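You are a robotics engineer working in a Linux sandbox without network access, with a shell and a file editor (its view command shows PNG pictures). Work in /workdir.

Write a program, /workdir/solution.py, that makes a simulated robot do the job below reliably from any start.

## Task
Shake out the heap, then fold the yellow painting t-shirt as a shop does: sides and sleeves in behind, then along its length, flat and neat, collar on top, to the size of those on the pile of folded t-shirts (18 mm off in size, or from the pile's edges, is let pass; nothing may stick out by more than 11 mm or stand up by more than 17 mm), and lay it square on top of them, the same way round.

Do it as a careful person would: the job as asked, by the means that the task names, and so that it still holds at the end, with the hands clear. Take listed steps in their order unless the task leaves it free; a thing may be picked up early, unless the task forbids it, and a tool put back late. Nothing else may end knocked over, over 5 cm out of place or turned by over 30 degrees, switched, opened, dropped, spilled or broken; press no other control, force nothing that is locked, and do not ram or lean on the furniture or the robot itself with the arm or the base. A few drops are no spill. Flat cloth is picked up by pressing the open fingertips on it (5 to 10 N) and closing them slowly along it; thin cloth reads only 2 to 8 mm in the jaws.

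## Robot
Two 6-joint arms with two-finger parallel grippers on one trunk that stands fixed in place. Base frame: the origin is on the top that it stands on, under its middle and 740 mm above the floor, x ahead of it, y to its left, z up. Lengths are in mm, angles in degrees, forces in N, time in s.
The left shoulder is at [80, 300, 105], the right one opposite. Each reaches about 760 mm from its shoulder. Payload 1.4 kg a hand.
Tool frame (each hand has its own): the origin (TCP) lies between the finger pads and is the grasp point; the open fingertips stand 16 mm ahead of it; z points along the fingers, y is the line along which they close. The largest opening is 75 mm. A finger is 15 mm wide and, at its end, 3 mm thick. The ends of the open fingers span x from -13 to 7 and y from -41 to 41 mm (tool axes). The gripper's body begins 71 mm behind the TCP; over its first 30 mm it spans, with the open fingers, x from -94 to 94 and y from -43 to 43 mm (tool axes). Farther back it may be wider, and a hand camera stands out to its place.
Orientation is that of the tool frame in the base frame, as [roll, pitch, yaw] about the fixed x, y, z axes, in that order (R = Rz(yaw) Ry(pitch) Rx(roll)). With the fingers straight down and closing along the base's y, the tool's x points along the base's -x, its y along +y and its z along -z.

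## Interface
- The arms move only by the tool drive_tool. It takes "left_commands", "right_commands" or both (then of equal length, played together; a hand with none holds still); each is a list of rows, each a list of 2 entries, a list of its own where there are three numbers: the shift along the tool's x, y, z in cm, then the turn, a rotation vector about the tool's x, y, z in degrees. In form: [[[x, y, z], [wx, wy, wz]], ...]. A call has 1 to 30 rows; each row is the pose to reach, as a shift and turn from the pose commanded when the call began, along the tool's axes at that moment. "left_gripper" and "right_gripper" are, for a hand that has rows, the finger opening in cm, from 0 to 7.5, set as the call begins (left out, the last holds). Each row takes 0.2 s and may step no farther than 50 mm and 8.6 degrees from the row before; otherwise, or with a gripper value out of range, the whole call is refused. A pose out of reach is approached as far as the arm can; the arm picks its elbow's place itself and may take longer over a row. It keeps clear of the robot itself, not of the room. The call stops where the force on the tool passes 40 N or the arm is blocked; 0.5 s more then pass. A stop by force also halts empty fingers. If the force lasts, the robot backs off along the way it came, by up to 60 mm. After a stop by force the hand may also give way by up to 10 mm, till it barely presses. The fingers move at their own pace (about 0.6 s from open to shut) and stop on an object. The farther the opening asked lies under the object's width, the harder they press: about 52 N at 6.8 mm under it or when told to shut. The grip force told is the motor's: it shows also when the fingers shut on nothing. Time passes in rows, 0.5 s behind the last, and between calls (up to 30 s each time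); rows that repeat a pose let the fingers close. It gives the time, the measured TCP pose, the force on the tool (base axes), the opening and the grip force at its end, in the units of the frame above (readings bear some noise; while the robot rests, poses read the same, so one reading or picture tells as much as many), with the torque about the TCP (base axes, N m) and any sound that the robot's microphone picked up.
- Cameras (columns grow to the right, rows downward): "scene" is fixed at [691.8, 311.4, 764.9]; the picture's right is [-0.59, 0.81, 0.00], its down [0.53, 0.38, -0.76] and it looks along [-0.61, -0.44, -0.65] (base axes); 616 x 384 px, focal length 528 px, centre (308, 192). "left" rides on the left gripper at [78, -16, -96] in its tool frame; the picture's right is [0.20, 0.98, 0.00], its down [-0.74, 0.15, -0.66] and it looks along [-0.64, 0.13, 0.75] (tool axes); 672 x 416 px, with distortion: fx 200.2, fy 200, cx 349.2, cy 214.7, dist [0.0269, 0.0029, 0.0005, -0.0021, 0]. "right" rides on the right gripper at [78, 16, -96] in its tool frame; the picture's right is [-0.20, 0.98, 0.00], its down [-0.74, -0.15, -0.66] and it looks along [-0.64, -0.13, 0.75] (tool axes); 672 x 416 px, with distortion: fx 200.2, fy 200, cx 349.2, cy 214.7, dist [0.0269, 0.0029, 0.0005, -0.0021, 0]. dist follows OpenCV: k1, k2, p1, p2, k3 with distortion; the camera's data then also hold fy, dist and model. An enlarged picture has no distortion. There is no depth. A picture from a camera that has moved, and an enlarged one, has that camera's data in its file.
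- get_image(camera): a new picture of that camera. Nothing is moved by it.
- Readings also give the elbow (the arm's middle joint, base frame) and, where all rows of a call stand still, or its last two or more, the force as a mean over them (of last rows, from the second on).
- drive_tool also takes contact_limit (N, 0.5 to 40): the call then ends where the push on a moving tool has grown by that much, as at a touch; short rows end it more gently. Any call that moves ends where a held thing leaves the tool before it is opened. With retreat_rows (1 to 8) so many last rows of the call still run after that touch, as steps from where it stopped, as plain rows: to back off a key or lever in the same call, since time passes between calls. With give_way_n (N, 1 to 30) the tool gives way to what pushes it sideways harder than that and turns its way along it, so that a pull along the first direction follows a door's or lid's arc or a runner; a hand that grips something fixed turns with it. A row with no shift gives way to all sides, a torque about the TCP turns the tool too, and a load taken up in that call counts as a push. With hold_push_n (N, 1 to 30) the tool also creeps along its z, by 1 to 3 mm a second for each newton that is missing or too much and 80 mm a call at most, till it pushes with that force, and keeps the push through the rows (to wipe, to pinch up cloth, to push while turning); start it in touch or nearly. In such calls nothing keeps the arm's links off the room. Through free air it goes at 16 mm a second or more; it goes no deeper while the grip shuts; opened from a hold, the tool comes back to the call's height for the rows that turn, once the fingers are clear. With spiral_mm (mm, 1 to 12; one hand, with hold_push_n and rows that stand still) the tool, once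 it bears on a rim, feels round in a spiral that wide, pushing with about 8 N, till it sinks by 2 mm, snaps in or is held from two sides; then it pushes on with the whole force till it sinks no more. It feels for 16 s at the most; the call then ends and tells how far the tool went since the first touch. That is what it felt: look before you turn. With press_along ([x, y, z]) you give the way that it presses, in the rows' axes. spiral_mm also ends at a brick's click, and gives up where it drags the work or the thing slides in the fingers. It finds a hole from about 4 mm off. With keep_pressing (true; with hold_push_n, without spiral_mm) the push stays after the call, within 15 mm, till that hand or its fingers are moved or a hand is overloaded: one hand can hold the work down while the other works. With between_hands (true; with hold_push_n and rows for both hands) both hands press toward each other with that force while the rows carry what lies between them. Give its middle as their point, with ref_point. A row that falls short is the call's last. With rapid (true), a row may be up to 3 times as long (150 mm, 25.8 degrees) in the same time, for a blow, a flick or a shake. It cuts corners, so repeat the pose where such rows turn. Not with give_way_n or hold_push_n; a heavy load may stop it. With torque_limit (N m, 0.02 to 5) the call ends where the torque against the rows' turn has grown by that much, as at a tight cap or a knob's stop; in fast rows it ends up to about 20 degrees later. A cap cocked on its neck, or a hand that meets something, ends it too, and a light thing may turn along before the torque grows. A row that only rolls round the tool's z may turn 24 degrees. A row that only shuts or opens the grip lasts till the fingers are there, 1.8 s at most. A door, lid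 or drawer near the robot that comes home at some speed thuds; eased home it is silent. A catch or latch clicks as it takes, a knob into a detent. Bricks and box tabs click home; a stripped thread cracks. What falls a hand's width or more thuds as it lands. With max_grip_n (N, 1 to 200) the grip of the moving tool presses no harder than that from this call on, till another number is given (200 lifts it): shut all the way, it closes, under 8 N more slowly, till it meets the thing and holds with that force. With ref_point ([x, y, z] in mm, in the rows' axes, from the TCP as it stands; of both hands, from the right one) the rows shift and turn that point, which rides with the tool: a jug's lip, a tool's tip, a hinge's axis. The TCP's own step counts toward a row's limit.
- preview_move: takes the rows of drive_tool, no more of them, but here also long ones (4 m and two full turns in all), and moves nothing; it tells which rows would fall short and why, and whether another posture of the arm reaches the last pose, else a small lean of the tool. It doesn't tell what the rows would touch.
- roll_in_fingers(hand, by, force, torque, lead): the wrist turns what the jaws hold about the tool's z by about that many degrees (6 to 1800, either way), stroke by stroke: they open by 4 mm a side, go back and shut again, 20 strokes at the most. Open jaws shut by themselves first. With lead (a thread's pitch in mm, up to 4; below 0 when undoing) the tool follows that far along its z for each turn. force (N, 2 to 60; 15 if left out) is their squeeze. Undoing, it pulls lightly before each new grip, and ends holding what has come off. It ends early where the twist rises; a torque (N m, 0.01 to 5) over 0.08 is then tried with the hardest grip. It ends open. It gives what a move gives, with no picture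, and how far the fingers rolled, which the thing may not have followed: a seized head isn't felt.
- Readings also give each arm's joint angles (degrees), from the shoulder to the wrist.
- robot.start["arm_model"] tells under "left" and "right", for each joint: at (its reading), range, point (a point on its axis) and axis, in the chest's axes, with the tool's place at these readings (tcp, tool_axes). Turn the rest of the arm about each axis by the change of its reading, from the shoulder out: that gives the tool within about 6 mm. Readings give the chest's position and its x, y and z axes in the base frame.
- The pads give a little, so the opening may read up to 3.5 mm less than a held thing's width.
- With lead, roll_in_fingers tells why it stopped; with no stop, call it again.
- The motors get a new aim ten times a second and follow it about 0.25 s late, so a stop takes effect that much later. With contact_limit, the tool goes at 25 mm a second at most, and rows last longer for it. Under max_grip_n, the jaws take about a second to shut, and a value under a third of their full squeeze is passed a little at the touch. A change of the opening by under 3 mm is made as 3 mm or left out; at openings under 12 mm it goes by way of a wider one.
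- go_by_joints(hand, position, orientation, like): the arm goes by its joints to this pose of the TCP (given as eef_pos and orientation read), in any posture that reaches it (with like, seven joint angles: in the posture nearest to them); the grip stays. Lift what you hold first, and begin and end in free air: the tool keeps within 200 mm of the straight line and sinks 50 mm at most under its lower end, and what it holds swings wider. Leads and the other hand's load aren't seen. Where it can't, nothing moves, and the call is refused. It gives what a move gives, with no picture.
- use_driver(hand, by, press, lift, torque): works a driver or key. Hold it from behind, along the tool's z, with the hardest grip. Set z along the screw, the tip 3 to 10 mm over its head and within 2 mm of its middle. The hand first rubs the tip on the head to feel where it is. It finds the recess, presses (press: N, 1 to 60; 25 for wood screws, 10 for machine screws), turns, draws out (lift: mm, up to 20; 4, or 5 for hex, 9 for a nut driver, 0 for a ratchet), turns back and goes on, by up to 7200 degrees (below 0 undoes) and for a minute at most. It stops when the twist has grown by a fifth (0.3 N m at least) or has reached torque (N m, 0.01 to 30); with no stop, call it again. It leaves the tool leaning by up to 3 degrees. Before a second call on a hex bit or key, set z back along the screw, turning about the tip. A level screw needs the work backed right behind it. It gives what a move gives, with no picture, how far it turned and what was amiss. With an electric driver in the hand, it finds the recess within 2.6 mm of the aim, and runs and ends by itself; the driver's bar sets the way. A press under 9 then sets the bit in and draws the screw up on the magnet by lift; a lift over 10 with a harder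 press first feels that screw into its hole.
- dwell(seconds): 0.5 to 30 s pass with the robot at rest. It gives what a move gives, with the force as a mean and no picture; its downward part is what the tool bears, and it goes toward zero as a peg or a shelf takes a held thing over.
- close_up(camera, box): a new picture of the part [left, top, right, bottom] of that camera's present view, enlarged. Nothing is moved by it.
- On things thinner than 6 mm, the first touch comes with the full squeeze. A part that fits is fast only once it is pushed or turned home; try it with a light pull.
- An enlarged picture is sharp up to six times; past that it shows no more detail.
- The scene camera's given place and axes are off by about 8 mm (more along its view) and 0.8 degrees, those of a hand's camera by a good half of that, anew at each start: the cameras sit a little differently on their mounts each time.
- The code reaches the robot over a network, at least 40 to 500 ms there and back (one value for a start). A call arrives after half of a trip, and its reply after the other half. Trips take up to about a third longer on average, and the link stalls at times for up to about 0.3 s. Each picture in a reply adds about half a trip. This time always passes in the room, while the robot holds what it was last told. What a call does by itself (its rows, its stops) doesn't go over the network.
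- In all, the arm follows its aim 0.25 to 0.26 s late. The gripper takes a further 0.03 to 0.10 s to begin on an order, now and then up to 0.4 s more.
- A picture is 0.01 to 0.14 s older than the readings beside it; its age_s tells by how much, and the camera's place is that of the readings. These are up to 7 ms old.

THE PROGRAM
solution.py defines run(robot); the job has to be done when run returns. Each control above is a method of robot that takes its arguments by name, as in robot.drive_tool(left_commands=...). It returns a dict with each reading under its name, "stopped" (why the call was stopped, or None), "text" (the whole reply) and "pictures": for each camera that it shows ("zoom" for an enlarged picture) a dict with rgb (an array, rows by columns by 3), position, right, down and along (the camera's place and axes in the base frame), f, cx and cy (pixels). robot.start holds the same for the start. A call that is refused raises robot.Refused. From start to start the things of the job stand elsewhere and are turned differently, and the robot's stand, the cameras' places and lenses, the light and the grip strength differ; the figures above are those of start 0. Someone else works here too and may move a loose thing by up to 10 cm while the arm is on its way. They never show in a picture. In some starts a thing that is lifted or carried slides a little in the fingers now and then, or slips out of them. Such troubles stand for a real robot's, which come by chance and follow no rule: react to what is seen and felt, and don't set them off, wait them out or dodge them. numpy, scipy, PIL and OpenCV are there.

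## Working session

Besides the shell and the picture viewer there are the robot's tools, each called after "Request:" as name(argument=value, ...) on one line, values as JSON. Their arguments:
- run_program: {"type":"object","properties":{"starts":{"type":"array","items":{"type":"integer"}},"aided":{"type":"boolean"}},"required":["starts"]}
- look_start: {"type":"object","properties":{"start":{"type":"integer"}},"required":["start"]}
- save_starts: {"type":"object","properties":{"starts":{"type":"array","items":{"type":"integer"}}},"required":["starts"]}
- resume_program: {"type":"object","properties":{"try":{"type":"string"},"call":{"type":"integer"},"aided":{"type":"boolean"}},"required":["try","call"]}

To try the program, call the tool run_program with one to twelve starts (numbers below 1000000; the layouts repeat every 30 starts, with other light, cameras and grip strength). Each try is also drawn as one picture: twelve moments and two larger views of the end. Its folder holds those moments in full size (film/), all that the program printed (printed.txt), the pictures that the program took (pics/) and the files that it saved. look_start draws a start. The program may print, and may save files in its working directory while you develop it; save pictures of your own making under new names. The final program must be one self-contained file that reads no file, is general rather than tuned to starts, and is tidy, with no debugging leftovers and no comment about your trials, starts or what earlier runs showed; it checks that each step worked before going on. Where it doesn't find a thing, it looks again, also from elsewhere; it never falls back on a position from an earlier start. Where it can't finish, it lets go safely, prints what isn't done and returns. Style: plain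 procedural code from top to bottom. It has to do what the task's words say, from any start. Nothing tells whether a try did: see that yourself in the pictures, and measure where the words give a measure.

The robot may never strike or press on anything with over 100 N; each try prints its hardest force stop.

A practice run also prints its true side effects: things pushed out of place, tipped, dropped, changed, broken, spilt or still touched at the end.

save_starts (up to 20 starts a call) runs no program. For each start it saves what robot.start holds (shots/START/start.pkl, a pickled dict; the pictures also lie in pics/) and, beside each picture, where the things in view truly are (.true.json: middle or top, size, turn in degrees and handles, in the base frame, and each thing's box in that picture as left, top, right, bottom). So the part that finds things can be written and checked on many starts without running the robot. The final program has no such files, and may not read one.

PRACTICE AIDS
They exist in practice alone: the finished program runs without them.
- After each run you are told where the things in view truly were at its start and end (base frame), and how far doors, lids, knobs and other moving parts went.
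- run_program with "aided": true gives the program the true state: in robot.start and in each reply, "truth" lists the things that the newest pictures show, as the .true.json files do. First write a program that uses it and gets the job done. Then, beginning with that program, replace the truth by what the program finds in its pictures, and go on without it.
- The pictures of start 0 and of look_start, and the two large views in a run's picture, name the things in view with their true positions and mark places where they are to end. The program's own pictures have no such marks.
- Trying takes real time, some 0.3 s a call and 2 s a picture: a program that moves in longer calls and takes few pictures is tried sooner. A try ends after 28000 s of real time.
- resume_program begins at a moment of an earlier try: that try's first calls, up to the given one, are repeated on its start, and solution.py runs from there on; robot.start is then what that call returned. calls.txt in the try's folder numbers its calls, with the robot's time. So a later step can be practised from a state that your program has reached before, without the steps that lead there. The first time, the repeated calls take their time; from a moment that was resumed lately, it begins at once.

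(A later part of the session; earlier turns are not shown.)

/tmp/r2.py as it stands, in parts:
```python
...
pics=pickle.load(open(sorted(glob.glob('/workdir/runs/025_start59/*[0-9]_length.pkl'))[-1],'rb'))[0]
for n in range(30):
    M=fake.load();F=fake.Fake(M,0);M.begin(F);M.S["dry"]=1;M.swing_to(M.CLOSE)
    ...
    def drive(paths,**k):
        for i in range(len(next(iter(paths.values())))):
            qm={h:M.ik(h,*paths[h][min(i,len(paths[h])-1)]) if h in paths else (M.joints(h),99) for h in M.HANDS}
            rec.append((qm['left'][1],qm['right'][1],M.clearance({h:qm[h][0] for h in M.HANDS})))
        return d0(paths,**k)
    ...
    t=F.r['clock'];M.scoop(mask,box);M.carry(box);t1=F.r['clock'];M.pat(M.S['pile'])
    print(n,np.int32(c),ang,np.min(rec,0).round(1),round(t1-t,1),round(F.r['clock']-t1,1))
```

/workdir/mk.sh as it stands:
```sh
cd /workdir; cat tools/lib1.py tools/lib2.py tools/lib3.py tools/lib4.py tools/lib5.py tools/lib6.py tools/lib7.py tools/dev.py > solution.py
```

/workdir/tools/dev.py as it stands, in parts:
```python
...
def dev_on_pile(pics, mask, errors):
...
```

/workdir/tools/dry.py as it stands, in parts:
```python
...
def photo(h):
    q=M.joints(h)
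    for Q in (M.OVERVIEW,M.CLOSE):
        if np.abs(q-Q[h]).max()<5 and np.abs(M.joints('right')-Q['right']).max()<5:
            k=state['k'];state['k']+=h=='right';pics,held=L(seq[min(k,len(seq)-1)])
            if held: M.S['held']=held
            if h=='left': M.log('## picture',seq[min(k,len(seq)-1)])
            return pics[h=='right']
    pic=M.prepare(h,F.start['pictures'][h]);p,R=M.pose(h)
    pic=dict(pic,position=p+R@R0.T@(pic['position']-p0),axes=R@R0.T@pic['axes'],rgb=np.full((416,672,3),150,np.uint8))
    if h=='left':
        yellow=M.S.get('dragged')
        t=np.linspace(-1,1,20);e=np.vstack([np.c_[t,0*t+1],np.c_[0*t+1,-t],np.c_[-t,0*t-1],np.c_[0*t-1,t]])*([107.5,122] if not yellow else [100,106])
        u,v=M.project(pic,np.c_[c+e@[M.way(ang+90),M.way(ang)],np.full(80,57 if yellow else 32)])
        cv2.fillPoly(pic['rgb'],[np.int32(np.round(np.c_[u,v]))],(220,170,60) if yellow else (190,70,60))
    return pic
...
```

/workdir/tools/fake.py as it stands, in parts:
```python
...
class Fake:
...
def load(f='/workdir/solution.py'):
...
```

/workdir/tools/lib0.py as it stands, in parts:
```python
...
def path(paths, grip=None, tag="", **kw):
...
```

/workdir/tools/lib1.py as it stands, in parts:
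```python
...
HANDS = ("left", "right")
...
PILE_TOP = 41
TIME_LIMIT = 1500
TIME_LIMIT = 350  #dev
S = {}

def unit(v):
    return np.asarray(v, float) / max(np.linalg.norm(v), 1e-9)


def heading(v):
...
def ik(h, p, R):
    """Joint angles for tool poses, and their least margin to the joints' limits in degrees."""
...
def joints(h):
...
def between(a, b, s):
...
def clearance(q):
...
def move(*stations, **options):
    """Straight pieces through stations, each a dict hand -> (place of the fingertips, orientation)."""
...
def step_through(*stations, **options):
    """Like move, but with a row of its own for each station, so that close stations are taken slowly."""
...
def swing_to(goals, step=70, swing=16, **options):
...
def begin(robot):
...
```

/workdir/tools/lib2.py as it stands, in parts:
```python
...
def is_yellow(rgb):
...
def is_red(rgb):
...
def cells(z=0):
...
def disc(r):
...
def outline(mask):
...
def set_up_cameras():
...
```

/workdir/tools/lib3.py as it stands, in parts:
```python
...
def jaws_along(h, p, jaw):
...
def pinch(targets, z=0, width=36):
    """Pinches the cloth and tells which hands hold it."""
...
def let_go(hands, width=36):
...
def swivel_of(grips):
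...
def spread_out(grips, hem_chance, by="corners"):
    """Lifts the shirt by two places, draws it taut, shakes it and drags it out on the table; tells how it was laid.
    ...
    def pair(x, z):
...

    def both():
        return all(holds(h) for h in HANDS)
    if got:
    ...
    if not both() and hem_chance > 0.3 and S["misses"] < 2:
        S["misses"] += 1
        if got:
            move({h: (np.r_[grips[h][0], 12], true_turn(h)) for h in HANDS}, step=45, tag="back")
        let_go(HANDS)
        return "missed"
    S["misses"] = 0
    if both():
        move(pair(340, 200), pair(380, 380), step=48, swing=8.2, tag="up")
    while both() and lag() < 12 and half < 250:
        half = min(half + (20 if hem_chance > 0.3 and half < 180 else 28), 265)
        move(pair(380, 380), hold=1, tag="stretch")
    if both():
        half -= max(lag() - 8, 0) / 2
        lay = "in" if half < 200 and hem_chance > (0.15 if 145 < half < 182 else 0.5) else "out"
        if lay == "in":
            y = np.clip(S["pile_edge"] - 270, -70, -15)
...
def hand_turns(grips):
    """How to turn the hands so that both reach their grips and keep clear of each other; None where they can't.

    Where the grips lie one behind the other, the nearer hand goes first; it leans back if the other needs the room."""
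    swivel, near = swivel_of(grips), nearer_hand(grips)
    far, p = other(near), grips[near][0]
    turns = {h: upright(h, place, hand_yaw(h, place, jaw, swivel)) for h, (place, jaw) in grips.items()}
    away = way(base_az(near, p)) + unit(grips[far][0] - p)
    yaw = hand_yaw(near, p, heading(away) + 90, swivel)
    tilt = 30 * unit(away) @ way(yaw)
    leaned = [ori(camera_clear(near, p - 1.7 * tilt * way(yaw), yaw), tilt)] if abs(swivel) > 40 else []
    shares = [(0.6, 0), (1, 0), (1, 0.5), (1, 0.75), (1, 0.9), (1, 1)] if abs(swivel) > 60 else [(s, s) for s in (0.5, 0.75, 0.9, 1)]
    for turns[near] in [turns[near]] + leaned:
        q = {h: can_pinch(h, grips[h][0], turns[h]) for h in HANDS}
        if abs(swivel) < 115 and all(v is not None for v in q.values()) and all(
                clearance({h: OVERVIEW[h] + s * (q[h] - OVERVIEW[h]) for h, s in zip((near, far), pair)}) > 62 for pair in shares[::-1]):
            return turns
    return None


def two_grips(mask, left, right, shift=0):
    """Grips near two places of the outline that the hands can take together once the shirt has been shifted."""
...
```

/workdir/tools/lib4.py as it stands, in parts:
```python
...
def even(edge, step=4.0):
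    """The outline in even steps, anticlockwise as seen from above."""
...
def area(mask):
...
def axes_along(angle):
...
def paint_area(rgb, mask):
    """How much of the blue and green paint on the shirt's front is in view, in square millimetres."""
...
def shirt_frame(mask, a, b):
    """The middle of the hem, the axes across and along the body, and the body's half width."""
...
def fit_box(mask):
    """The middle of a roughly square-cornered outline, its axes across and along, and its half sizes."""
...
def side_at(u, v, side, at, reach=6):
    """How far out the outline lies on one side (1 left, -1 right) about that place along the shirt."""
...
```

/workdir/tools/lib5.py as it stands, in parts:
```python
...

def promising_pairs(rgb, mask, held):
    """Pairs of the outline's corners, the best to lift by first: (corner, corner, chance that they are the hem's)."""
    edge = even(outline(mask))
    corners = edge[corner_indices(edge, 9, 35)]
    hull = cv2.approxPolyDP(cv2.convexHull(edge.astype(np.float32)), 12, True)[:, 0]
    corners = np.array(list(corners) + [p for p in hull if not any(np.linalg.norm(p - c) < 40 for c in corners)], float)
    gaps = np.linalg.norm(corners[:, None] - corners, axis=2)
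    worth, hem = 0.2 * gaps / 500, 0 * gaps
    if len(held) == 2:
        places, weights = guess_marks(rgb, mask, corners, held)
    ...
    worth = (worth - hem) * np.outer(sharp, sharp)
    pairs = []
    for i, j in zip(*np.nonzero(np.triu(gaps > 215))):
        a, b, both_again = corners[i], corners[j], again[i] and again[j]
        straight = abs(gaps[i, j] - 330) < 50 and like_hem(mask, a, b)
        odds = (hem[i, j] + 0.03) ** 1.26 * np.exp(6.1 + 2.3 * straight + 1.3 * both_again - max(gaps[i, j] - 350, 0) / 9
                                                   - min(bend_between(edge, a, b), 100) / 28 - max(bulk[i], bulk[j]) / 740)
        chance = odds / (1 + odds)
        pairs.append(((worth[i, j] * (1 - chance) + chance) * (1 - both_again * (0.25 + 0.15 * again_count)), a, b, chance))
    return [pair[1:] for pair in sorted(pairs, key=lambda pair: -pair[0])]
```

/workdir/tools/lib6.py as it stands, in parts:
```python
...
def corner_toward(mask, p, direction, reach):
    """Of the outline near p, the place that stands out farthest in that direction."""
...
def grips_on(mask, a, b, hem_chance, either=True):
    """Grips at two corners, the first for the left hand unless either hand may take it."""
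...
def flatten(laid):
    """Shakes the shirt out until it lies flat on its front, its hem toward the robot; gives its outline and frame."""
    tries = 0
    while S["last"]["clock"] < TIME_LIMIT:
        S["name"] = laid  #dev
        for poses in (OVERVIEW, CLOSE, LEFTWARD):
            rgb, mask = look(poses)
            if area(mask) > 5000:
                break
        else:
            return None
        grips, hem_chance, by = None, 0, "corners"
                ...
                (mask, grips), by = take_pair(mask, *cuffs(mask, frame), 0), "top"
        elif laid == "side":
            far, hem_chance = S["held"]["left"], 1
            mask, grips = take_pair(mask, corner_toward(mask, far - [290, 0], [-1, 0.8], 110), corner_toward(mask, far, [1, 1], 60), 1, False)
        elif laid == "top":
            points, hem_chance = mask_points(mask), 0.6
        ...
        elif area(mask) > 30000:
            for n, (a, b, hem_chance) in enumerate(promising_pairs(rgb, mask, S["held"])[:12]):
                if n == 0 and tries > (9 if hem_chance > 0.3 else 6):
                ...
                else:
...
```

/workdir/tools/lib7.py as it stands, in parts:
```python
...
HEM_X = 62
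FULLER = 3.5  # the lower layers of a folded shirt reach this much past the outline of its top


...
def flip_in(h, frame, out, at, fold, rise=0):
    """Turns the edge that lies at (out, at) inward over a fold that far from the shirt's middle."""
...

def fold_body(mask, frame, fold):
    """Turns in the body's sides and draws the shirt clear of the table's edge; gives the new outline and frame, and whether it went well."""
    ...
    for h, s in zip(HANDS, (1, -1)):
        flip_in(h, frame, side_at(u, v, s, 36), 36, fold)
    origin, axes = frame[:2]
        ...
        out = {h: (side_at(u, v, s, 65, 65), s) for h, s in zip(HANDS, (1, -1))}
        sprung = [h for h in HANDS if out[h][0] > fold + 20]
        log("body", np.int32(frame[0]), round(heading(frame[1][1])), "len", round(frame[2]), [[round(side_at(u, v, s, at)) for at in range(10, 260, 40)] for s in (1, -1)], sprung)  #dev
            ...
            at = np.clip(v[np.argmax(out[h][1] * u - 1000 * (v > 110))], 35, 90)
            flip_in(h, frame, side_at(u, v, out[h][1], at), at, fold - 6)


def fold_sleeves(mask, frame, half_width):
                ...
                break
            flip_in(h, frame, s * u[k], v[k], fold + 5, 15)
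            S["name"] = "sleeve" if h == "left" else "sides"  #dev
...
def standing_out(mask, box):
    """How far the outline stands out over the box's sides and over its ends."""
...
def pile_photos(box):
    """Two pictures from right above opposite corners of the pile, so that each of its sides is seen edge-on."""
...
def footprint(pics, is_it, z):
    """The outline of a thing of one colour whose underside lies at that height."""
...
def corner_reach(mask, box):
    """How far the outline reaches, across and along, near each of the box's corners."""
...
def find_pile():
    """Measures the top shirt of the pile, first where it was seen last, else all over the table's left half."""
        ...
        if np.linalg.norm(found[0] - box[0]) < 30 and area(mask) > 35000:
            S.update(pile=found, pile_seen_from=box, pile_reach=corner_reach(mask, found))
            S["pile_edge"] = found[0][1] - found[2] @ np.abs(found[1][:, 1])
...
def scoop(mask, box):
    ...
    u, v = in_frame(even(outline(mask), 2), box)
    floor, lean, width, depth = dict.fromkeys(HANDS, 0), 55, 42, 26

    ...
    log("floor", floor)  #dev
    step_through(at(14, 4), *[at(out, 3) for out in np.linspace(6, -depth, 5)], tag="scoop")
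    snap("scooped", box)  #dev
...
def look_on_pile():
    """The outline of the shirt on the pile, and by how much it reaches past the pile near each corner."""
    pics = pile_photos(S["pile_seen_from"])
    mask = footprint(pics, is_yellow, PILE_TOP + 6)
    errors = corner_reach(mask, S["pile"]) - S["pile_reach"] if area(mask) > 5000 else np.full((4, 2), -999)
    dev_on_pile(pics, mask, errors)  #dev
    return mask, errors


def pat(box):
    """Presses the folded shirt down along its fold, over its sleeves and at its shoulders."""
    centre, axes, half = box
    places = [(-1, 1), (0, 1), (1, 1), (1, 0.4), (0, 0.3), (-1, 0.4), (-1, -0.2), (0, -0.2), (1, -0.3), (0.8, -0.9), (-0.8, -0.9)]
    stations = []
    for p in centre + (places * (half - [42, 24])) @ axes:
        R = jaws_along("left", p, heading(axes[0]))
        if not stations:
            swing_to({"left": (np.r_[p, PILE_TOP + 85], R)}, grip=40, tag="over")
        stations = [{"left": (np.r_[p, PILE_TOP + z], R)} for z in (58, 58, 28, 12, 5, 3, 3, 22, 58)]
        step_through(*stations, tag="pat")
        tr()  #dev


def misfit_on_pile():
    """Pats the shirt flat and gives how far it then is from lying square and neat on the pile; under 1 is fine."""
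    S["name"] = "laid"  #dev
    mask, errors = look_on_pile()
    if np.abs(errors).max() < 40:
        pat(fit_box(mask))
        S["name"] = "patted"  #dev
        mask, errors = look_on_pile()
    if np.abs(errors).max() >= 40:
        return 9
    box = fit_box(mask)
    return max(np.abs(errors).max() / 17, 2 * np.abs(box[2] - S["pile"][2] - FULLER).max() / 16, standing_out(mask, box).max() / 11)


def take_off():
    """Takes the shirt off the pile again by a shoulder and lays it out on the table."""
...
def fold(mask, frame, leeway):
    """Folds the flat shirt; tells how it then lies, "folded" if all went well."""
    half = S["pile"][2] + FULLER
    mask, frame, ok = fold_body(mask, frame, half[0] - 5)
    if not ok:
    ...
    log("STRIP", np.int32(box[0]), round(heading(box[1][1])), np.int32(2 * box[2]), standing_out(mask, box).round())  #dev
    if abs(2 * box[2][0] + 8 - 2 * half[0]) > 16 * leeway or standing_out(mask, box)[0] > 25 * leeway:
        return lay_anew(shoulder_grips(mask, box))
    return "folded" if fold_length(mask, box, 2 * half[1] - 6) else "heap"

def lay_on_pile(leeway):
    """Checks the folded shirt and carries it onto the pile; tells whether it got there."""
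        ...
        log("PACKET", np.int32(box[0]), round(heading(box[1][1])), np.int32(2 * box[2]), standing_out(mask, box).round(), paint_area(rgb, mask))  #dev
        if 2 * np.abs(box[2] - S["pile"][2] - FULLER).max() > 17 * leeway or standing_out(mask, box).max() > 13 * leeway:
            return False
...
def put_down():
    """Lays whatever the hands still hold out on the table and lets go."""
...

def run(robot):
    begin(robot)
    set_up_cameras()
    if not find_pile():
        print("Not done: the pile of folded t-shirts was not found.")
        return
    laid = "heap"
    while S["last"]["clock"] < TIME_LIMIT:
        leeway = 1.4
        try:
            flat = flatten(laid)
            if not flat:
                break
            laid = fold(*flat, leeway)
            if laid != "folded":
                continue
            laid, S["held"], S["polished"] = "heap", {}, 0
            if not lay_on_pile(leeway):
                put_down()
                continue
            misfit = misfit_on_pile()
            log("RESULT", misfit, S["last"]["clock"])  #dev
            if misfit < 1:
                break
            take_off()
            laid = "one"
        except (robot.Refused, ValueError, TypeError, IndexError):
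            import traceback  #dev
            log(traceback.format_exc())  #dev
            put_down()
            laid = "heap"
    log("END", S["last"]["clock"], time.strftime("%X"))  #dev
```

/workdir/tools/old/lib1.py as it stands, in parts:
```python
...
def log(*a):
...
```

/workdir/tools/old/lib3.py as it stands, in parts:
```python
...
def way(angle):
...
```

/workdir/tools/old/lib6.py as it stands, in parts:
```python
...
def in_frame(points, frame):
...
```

```bash
cd /workdir; cat > /tmp/e2.py <<'EOF'
import sys;sys.path.insert(0,'/tmp');from sub import sub
sub('tools/lib3.py',[
('''    for turns[near] in [turns[near]] + leaned:
        q =''','''    for R in [turns[near]] + leaned:
        turns[near] = R
        q ='''),
])
sub('tools/lib5.py',[
('(1 - both_again * (0.25 + 0.15 * again_count))','(repeat if both_again else 1)'),
('''def promising_pairs(rgb, mask, held):
    """Pairs of the outline's corners, the best to lift by first: (corner, corner, chance that they are the hem's)."""''',
'''def promising_pairs(rgb, mask, held, repeat):
    """Pairs of the outline's corners, the best to lift by first: (corner, corner, chance that they are the hem's).

    The pair that was held last counts only by the share repeat."""'''),
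])
sub('tools/lib6.py',[
('promising_pairs(rgb, mask, S["held"])[:12]','promising_pairs(rgb, mask, S["held"], 0.6 if tries < 4 else 0.2)[:12]'),
])
EOF
python /tmp/e2.py; sh mk.sh; cat > /tmp/g3.py <<'EOF'
import sys,pickle,numpy as np,cv2,glob,os,re,time
sys.path.insert(0,'/workdir/tools');import fake
os.makedirs('/tmp/f_start5',exist_ok=True);os.chdir('/tmp/f_start5')
M=fake.load();F=fake.Fake(M,5);M.begin(F);M.S['dry']=1
M.S['pile']=(np.array([350.,400]),M.axes_along(0),np.array([100,116.]));M.S['pile_edge']=300
V=pickle.load(open('/workdir/view/views.pkl','rb'))
rec=[];d0=M.drive
def drive(paths,**k):
    for i in range(len(next(iter(paths.values())))):
        qm={h:M.ik(h,*paths[h][min(i,len(paths[h])-1)]) if h in paths else (M.joints(h),99) for h in M.HANDS}
        rec.append((k.get('tag'),qm['left'][1],qm['right'][1],M.clearance({h:qm[h][0] for h in M.HANDS})))
    return d0(paths,**k)
M.drive=drive
def go(k,g,*a):
    if not g: print(k,None);return
    M.swing_to(M.OVERVIEW);rec.clear();t=M.hand_turns(g);M.spread_out(g,*a)
    w=min(rec,key=lambda r:r[3])
    print(k,{h:(np.int32(p).tolist(),round(j),round(np.degrees(np.arccos(-t[h][2,2])))) for h,(p,j) in g.items()},round(M.swivel_of(g)),w[0],round(w[3]),np.min([r[1:3] for r in rec],0).round())
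for k in [k for k in V if k[:3] in('031','025') and k.endswith('_in')]:
    v=V[k];mask=v['mask']
    if M.paint_area(v['rgb'],mask)<120: continue
    frame=M.shirt_frame(mask,v['held']['left'],v['held']['right'])
    if not frame or not 145<frame[2]<182: continue
    corner=M.corner_toward(mask,v['held']['left'],frame[1][0]-frame[1][1],60);g=None
    for at in(340,370,300,260): g=g or M.two_grips(mask,corner,frame[0]+[frame[2]+10,at]@frame[1])
    go(k,g,0,'side')
for k in V:
  if k[:3] in('031','025') and k.endswith('_side'):
    v=V[k];mask=v['mask'];far=v['held']['left']
    go(k,M.grips_on(mask,M.corner_toward(mask, far - [290, 0], [-1, 0.8], 110),M.corner_toward(mask, far, [1, 1], 60),1,False),1)
EOF
time python /tmp/g3.py
```

```text
/tmp/g3.py:18: RuntimeWarning: invalid value encountered in arccos
  print(k,{h:(np.int32(p).tolist(),round(j),round(np.degrees(np.arccos(-t[h][2,2])))) for h,(p,j) in g.items()},round(M.swivel_of(g)),w[0],round(w[3]),np.min([r[1:3] for r in rec],0).round())
Traceback (most recent call last):
  File "/tmp/g3.py", line 26, in <module>
    go(k,g,0,'side')
    ~~^^^^^^^^^^^^^^
  File "/tmp/g3.py", line 18, in go
    print(k,{h:(np.int32(p).tolist(),round(j),round(np.degrees(np.arccos(-t[h][2,2])))) for h,(p,j) in g.items()},round(M.swivel_of(g)),w[0],round(w[3]),np.min([r[1:3] for r in rec],0).round())
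                                              ~~~~~^^^^^^^^^^^^^^^^^^^^^^^^^^^^^^^^^^^
ValueError: cannot convert float NaN to integer

real	0m1.578s
user	0m0.804s
sys	0m0.954s
```

```bash
cd /workdir; sed -i 's/np.arccos(-t\[h\]\[2,2\])/np.arccos(min(1,-t[h][2,2]))/' /tmp/g3.py; time python /tmp/g3.py
```

```text
025/47/07_in {'left': ([124, 139], -32, 0), 'right': ([442, 191], 142, 0)} -99 up 57 [5. 4.]
025/48/05_in {'left': ([124, 135], -45, 0), 'right': ([470, 162], 138, 0)} -94 up 83 [5. 4.]
025/50/07_in {'left': ([179, 85], -46, 0), 'right': ([532, 100], 130, 0)} -93 up 91 [5. 4.]
025/51/07_in {'left': ([138, 139], -45, 0), 'right': ([425, 196], 144, 0)} -101 up 42 [5. 4.]
025/53/07_in {'left': ([202, 131], -45, 0), 'right': ([477, 151], 137, 0)} -94 up 54 [5. 3.]
025/54/08_in {'left': ([156, 113], -34, 0), 'right': ([440, 180], 142, 0)} -103 up 33 [5. 4.]
025/55/08_in {'left': ([191, 79], -26, 30), 'right': ([403, 158], 143, 0)} -111 up -4 [5. 4.]
025/55/11_in {'left': ([190, 86], -44, 0), 'right': ([509, 102], 132, 0)} -93 up 74 [5. 4.]
025/56/06_in {'left': ([148, 120], -39, 0), 'right': ([483, 159], 137, 0)} -97 up 73 [5. 5.]
025/57/07_in {'left': ([169, 151], -39, 0), 'right': ([420, 201], 144, 0)} -101 up 36 [5. 4.]
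025/58/07_in {'left': ([153, 135], -55, 0), 'right': ([485, 142], 136, 0)} -91 up 83 [5. 3.]
025/59/05_in {'left': ([120, 110], -37, 0), 'right': ([416, 199], 145, 0)} -107 up 26 [5. 4.]
025/59/08_in {'left': ([147, 125], -31, 0), 'right': ([465, 158], 139, 0)} -96 up 67 [5. 4.]
031/65/08_in {'left': ([122, 83], -33, 30), 'right': ([393, 174], 145, 0)} -109 up 29 [5. 4.]
031/65/14_in {'left': ([114, 112], 77, 0), 'right': ([439, 138], 139, 0)} -94 up 50 [4. 4.]
031/68/09_in {'left': ([142, 124], -36, 0), 'right': ([443, 195], 142, 0)} -103 up 42 [5. 4.]
031/68/13_in {'left': ([146, 138], -51, 0), 'right': ([474, 137], 137, 0)} -90 up 89 [5. 4.]
031/69/06_in {'left': ([182, 142], -50, 0), 'right': ([457, 156], 139, 0)} -93 up 55 [5. 3.]
031/75/07_in {'left': ([187, 38], -43, 30), 'right': ([461, 160], 139, 0)} -114 up 18 [5. 3.]
031/82/10_in {'left': ([113, 153], -40, 0), 'right': ([373, 157], 146, 0)} -91 up 53 [5. 4.]
031/83/07_in {'left': ([179, 126], -41, 0), 'right': ([440, 147], 140, 0)} -95 up 50 [5. 4.]
031/85/07_in {'left': ([207, 70], -62, 0), 'right': ([534, 55], 127, 0)} -87 up 79 [5. 4.]
031/86/07_in {'left': ([100, 106], -35, 0), 'right': ([423, 150], 141, 0)} -98 up 55 [5. 4.]
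031/87/11_in {'left': ([148, 146], -50, 0), 'right': ([469, 164], 139, 0)} -93 up 77 [5. 4.]
025/47/08_side {'left': ([270, 150], -50, 0), 'right': ([493, 118], 134, 0)} -82 up 59 [4. 5.]
025/48/06_side {'left': ([234, 83], -45, 0), 'right': ([491, 78], 131, 0)} -89 up 52 [5. 6.]
025/48/07_side {'left': ([235, 132], -41, 0), 'right': ([494, 128], 135, 0)} -89 up 62 [5. 5.]
025/50/08_side {'left': ([251, 59], -55, 0), 'right': ([507, 38], 127, 0)} -85 up 49 [6. 5.]
025/50/09_side {'left': ([255, 104], -49, 0), 'right': ([509, 96], 131, 0)} -88 up 51 [6. 5.]
025/51/08_side {'left': ([216, 116], -44, 0), 'right': ([491, 84], 132, 0)} -83 up 82 [5. 5.]
025/53/08_side {'left': ([219, 128], -49, 0), 'right': ([496, 117], 134, 0)} -88 up 67 [5. 5.]
025/54/09_side {'left': ([260, 152], -60, 0), 'right': ([492, 122], 134, 0)} -83 up 53 [6. 5.]
025/55/12_side {'left': ([251, 97], -47, 0), 'right': ([487, 78], 132, 0)} -85 up 50 [5. 5.]
025/55/13_side {'left': ([249, 157], -37, 0), 'right': ([487, 129], 135, 0)} -83 up 72 [5. 5.]
025/56/07_side {'left': ([248, 72], -42, 30), 'right': ([489, 92], 132, 0)} -95 up 26 [5. 5.]
025/56/08_side {'left': ([188, 146], -34, 0), 'right': ([418, 193], 144, 0)} -101 up 29 [5. 5.]
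025/57/08_side {'left': ([190, 100], -22, 0), 'right': ([469, 117], 136, 0)} -94 up 56 [5. 5.]
025/58/08_side {'left': ([248, 86], -43, 0), 'right': ([488, 85], 132, 0)} -90 up 42 [5. 5.]
025/58/09_side {'left': ([253, 156], -49, 0), 'right': ([488, 139], 136, 0)} -86 up 57 [5. 5.]
025/59/09_side {'left': ([254, 111], -64, 0), 'right': ([499, 96], 132, 0)} -86 up 39 [5. 5.]
031/65/15_side {'left': ([281, 93], -46, 30), 'right': ([499, 107], 133, 0)} -94 up 16 [5. 5.]
031/65/16_side {'left': ([219, 190], -43, 0), 'right': ([464, 176], 140, 0)} -87 up 70 [5. 5.]
031/65/17_side {'left': ([169, 205], -37, 0), 'right': ([416, 212], 145, 0)} -92 up 67 [5. 5.]
031/68/14_side {'left': ([249, 69], -40, 0), 'right': ([513, 53], 128, 0)} -87 up 63 [4. 5.]
031/68/15_side {'left': ([254, 118], -36, 0), 'right': ([515, 105], 132, 0)} -87 up 69 [4. 5.]
031/69/07_side {'left': ([250, 118], -52, 0), 'right': ([500, 105], 133, 0)} -87 up 51 [6. 5.]
031/82/11_side {'left': ([194, 102], -21, 0), 'right': ([500, 69], 130, 0)} -84 up 97 [4. 5.]
031/83/08_side {'left': ([205, 133], -48, 0), 'right': ([499, 106], 133, 0)} -85 up 86 [5. 5.]
031/85/08_side {'left': ([234, 62], -35, 0), 'right': ([485, 78], 132, 0)} -94 up 39 [5. 5.]
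031/86/08_side {'left': ([269, 109], -47, 0), 'right': ([505, 78], 130, 0)} -82 up 59 [5. 5.]
031/87/12_side {'left': ([264, 67], -65, 30), 'right': ([495, 80], 131, 0)} -93 up 22 [4. 5.]
031/87/13_side {'left': ([226, 134], -51, 30), 'right': ([458, 177], 140, 0)} -101 up 19 [5. 5.]
031/87/14_side {'left': ([142, 138], -43, 0), 'right': ([425, 176], 142, 0)} -98 up 48 [5. 5.]
real	0m14.756s
user	0m14.535s
sys	0m0.494s
```

```bash
cd /workdir; cat > /tmp/e3.py <<'EOF'
import sys;sys.path.insert(0,'/tmp');from sub import sub
sub('tools/lib3.py',[
('''    def both():
''','''    def swivelling(share):
        middle = (1 - share) * (grips["left"][0] + grips["right"][0]) / 2 + share * np.array([340, y])
        return {h: (np.r_[middle + s * half * way(90 - (1 - share) * swivel), 60 + 140 * share], between((0, turns[h]), pair(340, 200)[h], share)[1])
                for h, s in zip(HANDS, (1, -1))}

    def both():
'''),
('move(pair(340, 200), pair(380, 380), step=48','move(swivelling(0.3), swivelling(0.65), pair(340, 200), pair(380, 380), step=48'),
])
EOF
python /tmp/e3.py; sh mk.sh; python /tmp/g3.py | awk '{print $1, $(NF-4), $(NF-3), $(NF-2), $(NF-1), $NF}' | sort -k4 -n | head -20
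```

```text
025/55/08_in -111 up 42 [5. 4.]
031/65/15_side -94 up 44 [5. 5.]
031/87/12_side -93 up 53 [4. 5.]
031/87/13_side -101 up 57 [5. 5.]
025/56/07_side -95 up 61 [5. 5.]
031/75/07_in -114 over 61 [5. 3.]
025/56/08_side -101 lift 62 [5. 5.]
031/85/08_side -94 press 66 [5. 5.]
025/58/08_side -90 press 67 [5. 5.]
025/59/09_side -86 press 67 [5. 5.]
025/47/08_side -82 over 75 [4. 5.]
025/50/08_side -85 lift 75 [6. 5.]
025/54/09_side -83 over 75 [6. 5.]
025/55/12_side -85 press 75 [5. 5.]
025/54/08_in -103 over 76 [5. 4.]
025/57/07_in -101 lift 76 [5. 4.]
025/59/05_in -107 over 76 [5. 4.]
025/50/09_side -88 press 78 [5. 5.]
025/58/09_side -86 over 79 [5. 5.]
025/48/06_side -89 press 80 [5. 6.]
```

```bash
cd /workdir; cat > /tmp/e4.py <<'EOF'
import sys;sys.path.insert(0,'/tmp');from sub import sub
sub('tools/lib7.py',[
('''FULLER = 3.5  # the lower layers of a folded shirt reach this much past the outline of its top
''','''FOLDED = np.array([105, 120])  # half the size that a shirt of this pattern folds to
RED_SHRINKS, YELLOW_GROWS = 5, 4  # how blur and shade shift the edges of the two colours in the pictures of the pile
'''),
('''def fold_body(mask, frame, fold):''','''def fold_body(mask, frame, half_width):'''),
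('flip_in(h, frame, side_at(u, v, s, 36), 36, fold)','flip_in(h, frame, side_at(u, v, s, 55), 55, half_width - 10, -8)'),
('out[h][0] > fold + 20]','out[h][0] > half_width + 14]'),
('side_at(u, v, out[h][1], at), at, fold - 6)','side_at(u, v, out[h][1], at), at, half_width - 12)'),
('flip_in(h, frame, s * u[k], v[k], fold + 5, 15)','flip_in(h, frame, s * u[k], v[k], fold + 1, np.clip(385 - v[k], 15, 40))'),
('S.update(pile=found, pile_seen_from=box, pile_reach=corner_reach(mask, found))','S.update(pile=found, pile_seen_from=box, pile_reach=corner_reach(mask, found) + RED_SHRINKS)\n            S["half"] = (found[2] + RED_SHRINKS + 2 * FOLDED) / 3'),
('dict.fromkeys(HANDS, 0), 55, 42, 26','dict.fromkeys(HANDS, 0), 55, 42, 35'),
('np.linspace(6, -depth, 5)','np.linspace(6, -depth, 6)'),
('''    """The outline of the shirt on the pile, and by how much it reaches past the pile near each corner."""
    pics = pile_photos(S["pile_seen_from"])
    mask = footprint(pics, is_yellow, PILE_TOP + 6)
    errors = corner_reach(mask, S["pile"]) - S["pile_reach"] if area(mask) > 5000 else np.full((4, 2), -999)
    dev_on_pile(pics, mask, errors)  #dev
    return mask, errors
''','''    """The outline of the shirt on the pile, and by how much it reaches past the pile near each corner."""
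    pics = pile_photos(S["pile_seen_from"])
    mask = footprint(pics, is_yellow, PILE_TOP + 6)
    with_pile = footprint(pics, lambda rgb: is_yellow(rgb) | is_red(rgb), PILE_TOP)
    expected = np.all(np.abs(in_frame(cells(), S["pile"])) < S["pile"][2][:, None, None] + 22, 0)
    pile_moved = area(with_pile & ~expected & (cv2.dilate(np.uint8(mask), disc(5)) == 0)) > 1000
    log("beside", area(with_pile & ~expected & (cv2.dilate(np.uint8(mask), disc(5)) == 0)))  #dev
    errors = np.full((4, 2), -999) if pile_moved or area(mask) < 5000 else corner_reach(mask, S["pile"]) - YELLOW_GROWS - S["pile_reach"]
    dev_on_pile(pics, mask, errors)  #dev
    return mask, errors


def draw_out(mask, errors):
    """Draws the shirt's fold out to the pile's far edge at each corner where it lies short of it."""
    centre, axes, _ = S["pile"]
    u, v = in_frame(even(outline(mask), 2), S["pile"])
    for side, short in zip((1, -1), -errors[:2, 1]):
        if short > 10:
            p = centre + [side * 62, side_at(v, u, 1, side * 62, 14) - 14] @ axes
            R = jaws_along("left", p, heading(axes[1]))
            log("draw", side, short)  #dev
            if pinch({"left": (p, R)}, 3, 34):
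                step_through(*[{"left": (np.r_[p + share * (short + 2) * axes[1], PILE_TOP + 10], R)} for share in (0, 0.35, 0.7, 1, 1)], tag="draw")
            let_go(["left"], 26)
'''),
('''    if np.abs(errors).max() < 40:
        pat(fit_box(mask))
''','''    if np.abs(errors).max() < 45 and errors[:2, 1].min() < -10:
        draw_out(mask, errors)
        S["name"] = "drawn"  #dev
        mask, errors = look_on_pile()
    if np.abs(errors).max() < 32:
        pat(fit_box(mask))
'''),
('''    if np.abs(errors).max() >= 40:
        return 9
    box = fit_box(mask)
    return max(np.abs(errors).max() / 17, 2 * np.abs(box[2] - S["pile"][2] - FULLER).max() / 16, standing_out(mask, box).max() / 11)
''','''    if np.abs(errors).max() >= 32:
        return np.inf
    box = fit_box(mask)
    edges = np.sort([errors[::2, 0], errors[1::2, 0], errors[:2, 1], errors[2:, 1]]) @ [0.25, 0.75]
    size = 2 * (box[2] - YELLOW_GROWS - S["half"])
    log("FIT edges", edges.round(), "size", size.round(), "out", standing_out(mask, box).round())  #dev
    return max(np.abs(edges).max() / 15, np.abs(errors).max() / 22, np.abs(size).max() / 15, standing_out(mask, box).max() / 12)
'''),
('''    half = S["pile"][2] + FULLER
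    mask, frame, ok = fold_body(mask, frame, half[0] - 5)''','''    half = S["half"]
    mask, frame, ok = fold_body(mask, frame, half[0])'''),
('2 * half[1] - 6)','2 * half[1] - 1)'),
('''        if 2 * np.abs(box[2] - S["pile"][2] - FULLER).max() > 17 * leeway or standing_out(mask, box).max() > 13 * leeway:''',
'''        log("   ends", (corner_reach(mask, box)[::2, 0] + corner_reach(mask, box)[1::2, 0]).round())  #dev
        if 2 * np.abs(box[2] - S["half"]).max() > 19 * leeway or standing_out(mask, box).max() > 15 * leeway:'''),
('> 16 * leeway or standing_out(mask, box)[0] > 25 * leeway','> 19 * leeway or standing_out(mask, box)[0] > 28 * leeway'),
])
s=open('tools/lib7.py').read()
s=s[:s.index('def run(robot):')]+'''def run(robot):
    begin(robot)
    set_up_cameras()
    if not find_pile():
        print("Not done: the pile of folded t-shirts was not found.")
        return
    laid, undone = "heap", "the t-shirt is not yet folded and on the pile"
    while undone and time_used() < 1:
        try:
            flat = flatten(laid)
            if not flat:
                break
            leeway = 1 + 0.35 * time_used()
            leeway = 1.25  #dev
            laid = fold(*flat, leeway)
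            if laid != "folded":
                continue
            laid, S["held"], S["polished"] = "heap", {}, 0
            if not lay_on_pile(leeway):
                put_down()
                continue
            misfit = misfit_on_pile()
            log("RESULT", misfit, S["last"]["clock"])  #dev
            if misfit < leeway:
                undone = None
            elif time_used() > 0.87:
                undone = "the t-shirt lies on the pile, but not as neat and square as asked"
                break
            else:
                take_off()
                laid = "one"
        except (robot.Refused, ValueError, TypeError, IndexError):
            import traceback  #dev
            log(traceback.format_exc())  #dev
            put_down()
            laid = "heap"
    print(f"Not done: {undone}." if undone else "Done: the t-shirt lies folded on the pile.")
    log("END", undone, S["last"]["clock"], time.strftime("%X"))  #dev
'''
open('tools/lib7.py','w').write(s)
sub('tools/lib6.py',[('while S["last"]["clock"] < TIME_LIMIT:','while time_used() < 1:')])
sub('tools/lib1.py',[('TIME_LIMIT = 1500\nTIME_LIMIT = 350  #dev','TIME_LIMIT = 3000\nTIME_LIMIT = 560  #dev'),
('''def unit(v):''','''def time_used():
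    return S["last"]["clock"] / TIME_LIMIT


def unit(v):''')])
EOF
python /tmp/e4.py; sh mk.sh; python tools/dry.py 86; grep -v "^[a-z]* t=" /tmp/f_start86/log.txt | tail -40; python /tmp/r2.py | sort -k1 -n | cut -c1-90
```

```text
Not done: the t-shirt is not yet folded and on the pile.
86 clock 562.0000000000001 [390.0, 431.0] 9.0
REG [7.2 6.2] [[7.0, 7.0], [10.0, 6.0, 6.0]]
VIEW 19 corners area 0.30 t 379.4000000000002
   T [[250, 142, 2], [268, 66, 1], [147, 44, 1], [318, 122, 3]] [192, -30, 2] 0.17 128.0
grips 0.13 {'left': ([445, 70], -129), 'right': ([443, -136], 218)}
half 201 out 0
## picture 021_start29/09_st_length
REG [7.2 6.2] [[7.0, 7.0], [10.0, 6.0, 6.0]]
VIEW 20 corners area 0.30 t 406.60000000000014
   T [[250, 142, 2], [268, 66, 1], [147, 44, 1], [318, 122, 3]] [192, -30, 2] 0.17 128.0
grips 0.13 {'left': ([445, 70], -129), 'right': ([443, -136], 218)}
half 201 out 0
## picture 021_start29/09_st_length
REG [7.2 6.2] [[7.0, 7.0], [10.0, 6.0, 6.0]]
VIEW 21 corners area 0.30 t 433.80000000000007
   T [[250, 142, 2], [268, 66, 1], [147, 44, 1], [318, 122, 3]] [192, -30, 2] 0.17 128.0
grips 0.13 {'left': ([445, 70], -129), 'right': ([443, -136], 218)}
half 201 out 0
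## picture 021_start29/09_st_length
REG [7.2 6.2] [[7.0, 7.0], [10.0, 6.0, 6.0]]
VIEW 22 corners area 0.30 t 461.0
   T [[250, 142, 2], [268, 66, 1], [147, 44, 1], [318, 122, 3]] [192, -30, 2] 0.17 128.0
grips 0.13 {'left': ([445, 70], -129), 'right': ([443, -136], 218)}
half 201 out 0
## picture 021_start29/09_st_length
REG [7.2 6.2] [[7.0, 7.0], [10.0, 6.0, 6.0]]
VIEW 23 corners area 0.30 t 488.19999999999993
   T [[250, 142, 2], [268, 66, 1], [147, 44, 1], [318, 122, 3]] [192, -30, 2] 0.17 128.0
grips 0.13 {'left': ([445, 70], -129), 'right': ([443, -136], 218)}
half 201 out 0
## picture 021_start29/09_st_length
REG [7.2 6.2] [[7.0, 7.0], [10.0, 6.0, 6.0]]
VIEW 24 corners area 0.30 t 515.3999999999999
   T [[250, 142, 2], [268, 66, 1], [147, 44, 1], [318, 122, 3]] [192, -30, 2] 0.17 128.0
grips 0.13 {'left': ([445, 70], -129), 'right': ([443, -136], 218)}
half 201 out 0
## picture 021_start29/09_st_length
REG [7.2 6.2] [[7.0, 7.0], [10.0, 6.0, 6.0]]
VIEW 25 corners area 0.30 t 542.6
   T [[250, 142, 2], [268, 66, 1], [147, 44, 1], [318, 122, 3]] [192, -30, 2] 0.17 128.0
END the t-shirt is not yet folded and on the pile 562.0000000000001 19:43:21
0 [357 412] 7.0 [ 5.1 11.1 84.2] 25.6 32.2
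1 [322 417] 8.0 [ 5.2 11.1 84.2] 26.0 32.2
2 [346 387] -4.0 [ 5.   9.8 78.7] 25.8 32.2
3 [324 383] -7.0 [ 5.   8.4 77.8] 25.8 32.2
4 [377 358] -9.0 [ 5.   8.3 83.6] 25.8 32.2
5 [380 424] -1.0 [ 5.1  5.9 76.1] 26.2 32.2
6 [323 410] -8.0 [ 5.   9.3 62.6] 26.2 32.2
7 [367 352] -3.0 [ 5.2 11.1 82.1] 26.0 32.2
8 [331 463] 1.0 [ 5.2  6.9 46.1] 26.2 32.2
9 [368 426] 4.0 [ 5.1  9.9 74.4] 26.2 32.2
10 [310 400] 10.0 [ 5.  10.6 84.2] 25.6 32.2
11 [336 338] -2.0 [ 5.4  6.9 84.2] 25.2 32.2
12 [330 361] -11.0 [ 5.2  7.2 78.5] 25.6 32.2
13 [368 339] -13.0 [ 5.   7.8 79.6] 26.0 32.2
14 [336 415] 3.0 [ 5.1  5.3 77.8] 26.2 32.2
15 [329 342] 27.0 [ 5.1 16.3 84.2] 26.2 32.2
16 [325 445] -16.0 [ 5.   6.7 18.2] 26.2 32.2
17 [357 429] 4.0 [ 5.   9.3 75.3] 26.0 32.2
18 [343 411] -7.0 [ 5.1  5.5 77.8] 26.2 32.2
19 [339 429] -6.0 [ 5.   5.7 69.3] 26.0 32.2
20 [378 331] -4.0 [ 5.1  9.  84.2] 26.2 32.2
21 [379 379] -11.0 [ 5.3  7.3 64. ] 26.4 32.2
22 [334 450] -21.0 [ 5.   6.6 21.2] 26.8 32.2
23 [359 364] 21.0 [ 5.4  9.2 84.2] 25.8 32.2
24 [375 373] 0.0 [ 5.1  5.7 78.5] 26.2 32.2
25 [333 325] -16.0 [ 5.   5.3 75.8] 25.6 32.2
26 [390 431] 9.0 [ 5.   5.4 80.2] 25.6 32.2
27 [368 417] 17.0 [ 5.  10.5 84.2] 25.6 32.2
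28 [393 401] 6.0 [ 5.   6.2 72. ] 25.8 32.2
29 [334 375] 16.0 [ 5.1  7.  84.2] 25.8 32.2
```

```bash
cd /workdir; grep -v "^[a-z]* t=" /tmp/f_start86/log.txt | grep -v "^REG\|^   T" | head -50 | cut -c1-170; sed -e 's/for n in range(30)/for n in (8,16,22)/' -e "s/rec.append((qm/tags.append(k.get('tag'));rec.append((qm/" -e 's/rec=\[\];/rec=[];tags=[];/' -e 's/    print(n,/    i=int(np.argmin(np.array(rec)[:,2]));print(tags[i],i,len(tags),np.int32(rec)[max(i-8,0):i+12,2]);print(n,/' /tmp/r2.py > /tmp/r4.py; python /tmp/r4.py
```

```text
offsets left [ 0.7 -0.1 -0.1 -0.1 -0.1  0. ]
offsets right [ 0.6  1.3 -0.1  0.1  0.   0. ]
PILE [390. 432.] 8.9 [217.2 245.6] true ([390.0, 431.0, 31.0], 9.0)
PILE [390. 431.] 9.0 [216.4 245.4] true ([390.0, 431.0, 31.0], 9.0)
## picture 021_start29/01_heap
VIEW 3 heap area 0.16 t 19.6
## picture 021_start29/02_one
VIEW 4 one area 0.33 t 41.60000000000001
grips 0.08 {'left': ([306, 166], -59), 'right': ([215, -77], 14)}
half 200 out 0
## picture 021_start29/03_out
VIEW 5 corners area 0.47 t 69.00000000000003
grips 0.1 {'left': ([288, -198], 25), 'right': ([491, -303], 122)}
half 184 out 0
## picture 021_start29/04_out
VIEW 6 corners area 0.55 t 99.60000000000005
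grips 0.96 {'left': ([282, 159], -2), 'right': ([257, -146], -2)}
half 207 out 0
## picture 021_start29/05_in
VIEW 7 in area 0.93 t 126.60000000000008
paint 0.0
flaws [164 167 172 173] [70 84] x0 123 457 0.2 3 [ 0.8 -0.4  0.  -0.6  0.2  0.3]
flip left out 168 at 55 fold 98 bite 6
flip right out 162 at 55 fold 98 bite 6
## picture 021_start29/06_body
VIEW 8 body area 0.77 t 164.60000000000008
body [ 83 -38] 0 len 476 [[106, 107, 109, 115, 119, 124, 131], [109, 111, 113, 113, 113, 115, 126]] []
flip left out 240 at 335 fold 105 bite 6
## picture 021_start29/06_body
VIEW 9 sleeve area 0.76 t 180.4000000000001
flip left out 238 at 336 fold 105 bite 6
## picture 021_start29/06_body
VIEW 10 sleeve area 0.76 t 196.2000000000001
sleeve left 104 [125 175 211 237 221 192 165]
flip right out 229 at 350 fold 98 bite 6
## picture 021_start29/07_st_sides
VIEW 11 sides area 0.57 t 211.8000000000001
sleeve right 97 [110 105 103 100  96  92  90]
STRIP [418 -32] 2 [214 265] [ 11. 207.]
length 467 held 440 skew 0 end 252 lower 0 -0.5
PILE [390. 431.] 8.8 [216.8 245.2] true ([390.0, 431.0, 31.0], 9.0)
## picture 021_start29/09_st_length
VIEW 13 length area 0.30 t 237.20000000000013
PACKET [346 -30] -1 [228 235] [10.  9.] 876.0
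   ends [239. 218.]
floor {'left': np.float64(-4.999781372643373), 'right': np.float64(-4.999749024964537)}
carry {'left': [71.0, -41.0], 'right': [-71.0, -42.0]} size [228. 236.]
placed {'left': [3.0, -0.0], 'right': [-3.0, -0.0]} far 80
beside 0.0
ONPILE laid [[-17, -25], [-16, -26], [-19, -25], [-16, -25]] size [200 212] off [0 0] 0.1 out [1. 0.]
carry 52 200 [87 85 83 82 80 78 76 60 46 49 53 57 56 53 51 50 49 51 54 58]
8 [331 463] 1.0 [ 5.2  6.9 46.1] 26.2 32.2
carry 62 200 [ 47  42  38  36  31  24  21  19  18  19  21  25  31  30  40  52  57  59
  65 118]
16 [325 445] -16.0 [ 5.   6.7 18.2] 26.2 32.2
carry 63 203 [51 46 42 39 34 27 24 21 21 22 24 29 28 27 24 37 50 55 57 62]
22 [334 450] -21.0 [ 5.   6.6 21.2] 26.8 32.2
```

```bash
cd /workdir; sed -i 's/else \[100,106\]/else [114,117]/' tools/dry.py; python tools/dry.py 86;  grep -v "^[a-z]* t=" /tmp/f_start86/log.txt | grep -v "^REG\|^   T" | tail -12 | cut -c1-170; grep "^draw t\|^over\|^shut\|^open" /tmp/f_start86/log.txt | tail -12 | cut -c1-150
```

```text
Done: the t-shirt lies folded on the pile.
86 clock 325.40000000000026 [390.0, 431.0] 9.0
placed {'left': [3.0, -0.0], 'right': [-3.0, -0.0]} far 80
beside 0.0
ONPILE laid [[-3, -14], [-2, -14], [0, -14], [-2, -14]] size [232 236] off [1 0] -1.1 out [3. 2.]
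draw 1 14.761703288111661
draw -1 14.595548423102073
beside 0.0
ONPILE drawn [[-3, -14], [-2, -14], [0, -14], [-2, -14]] size [232 236] off [1 0] -1.1 out [3. 2.]
beside 0.0
ONPILE patted [[-3, -14], [-2, -14], [0, -14], [-2, -14]] size [232 236] off [1 0] -1.1 out [3. 2.]
FIT edges [ -0.  -3. -15. -14.] size [  9. -17.] out [3. 2.]
RESULT 1.1111363408195094 325.40000000000026
END None 325.40000000000026 19:44:09
over t=239.4/4 | l [307  94  98] e[0 0 0]/0 tilt55 F[-2  0 -1] o42.0 g0 | r [ 303 -155   98] e[0 0 0]/0 tilt55 F[0 0 0] o42.0 g0 c205 
shut t=245.2/4 | l [304  53  12] e[0 0 0]/0 tilt55 F[-2  0 -1] o4.0 g0 | r [ 303 -115   12] e[0 0 0]/0 tilt55 F[0 0 0] o4.0 g0 c124 
open t=257.8/4 | l [336 504  80] e[0 0 0]/0 tilt22 F[-2  0 -1] o26.0 g0 | r [360 336  74] e[0 0 0]/0 tilt73 F[0 0 0] o26.0 g0 c125 
over t=269.0/4 | l [478 507 135] e[0 0 0]/0 tilt11 F[-2  0 -1] o34.0 g0 c547 
shut t=271.6/4 | l [481 508  59] e[0 0 0]/0 tilt1 F[-2  0 -1] o4.0 g0 c552 
draw t=273.4/4 | l [497 510  67] e[0 0 0]/0 tilt4 F[-2  0 -1] o4.0 g0 c552 
open t=274.4/4 | l [497 510  67] e[0 0 0]/0 tilt4 F[-2  0 -1] o26.0 g0 c552 
over t=277.0/4 | l [499 385 135] e[0 0 0]/0 tilt7 F[-2  0 -1] o34.0 g0 c531 
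shut t=279.6/4 | l [501 386  59] e[0 0 0]/0 tilt0 F[-2  0 -1] o4.0 g0 c533 
draw t=281.4/4 | l [517 388  67] e[0 0 0]/0 tilt0 F[-2  0 -1] o4.0 g0 c534 
open t=282.4/4 | l [517 388  67] e[0 0 0]/0 tilt0 F[-2  0 -1] o26.0 g0 c534 
over t=290.2/4 | l [489 371 142] e[0 0 0]/0 tilt12 F[-2  0 -1] o40.0 g0 c524 
```

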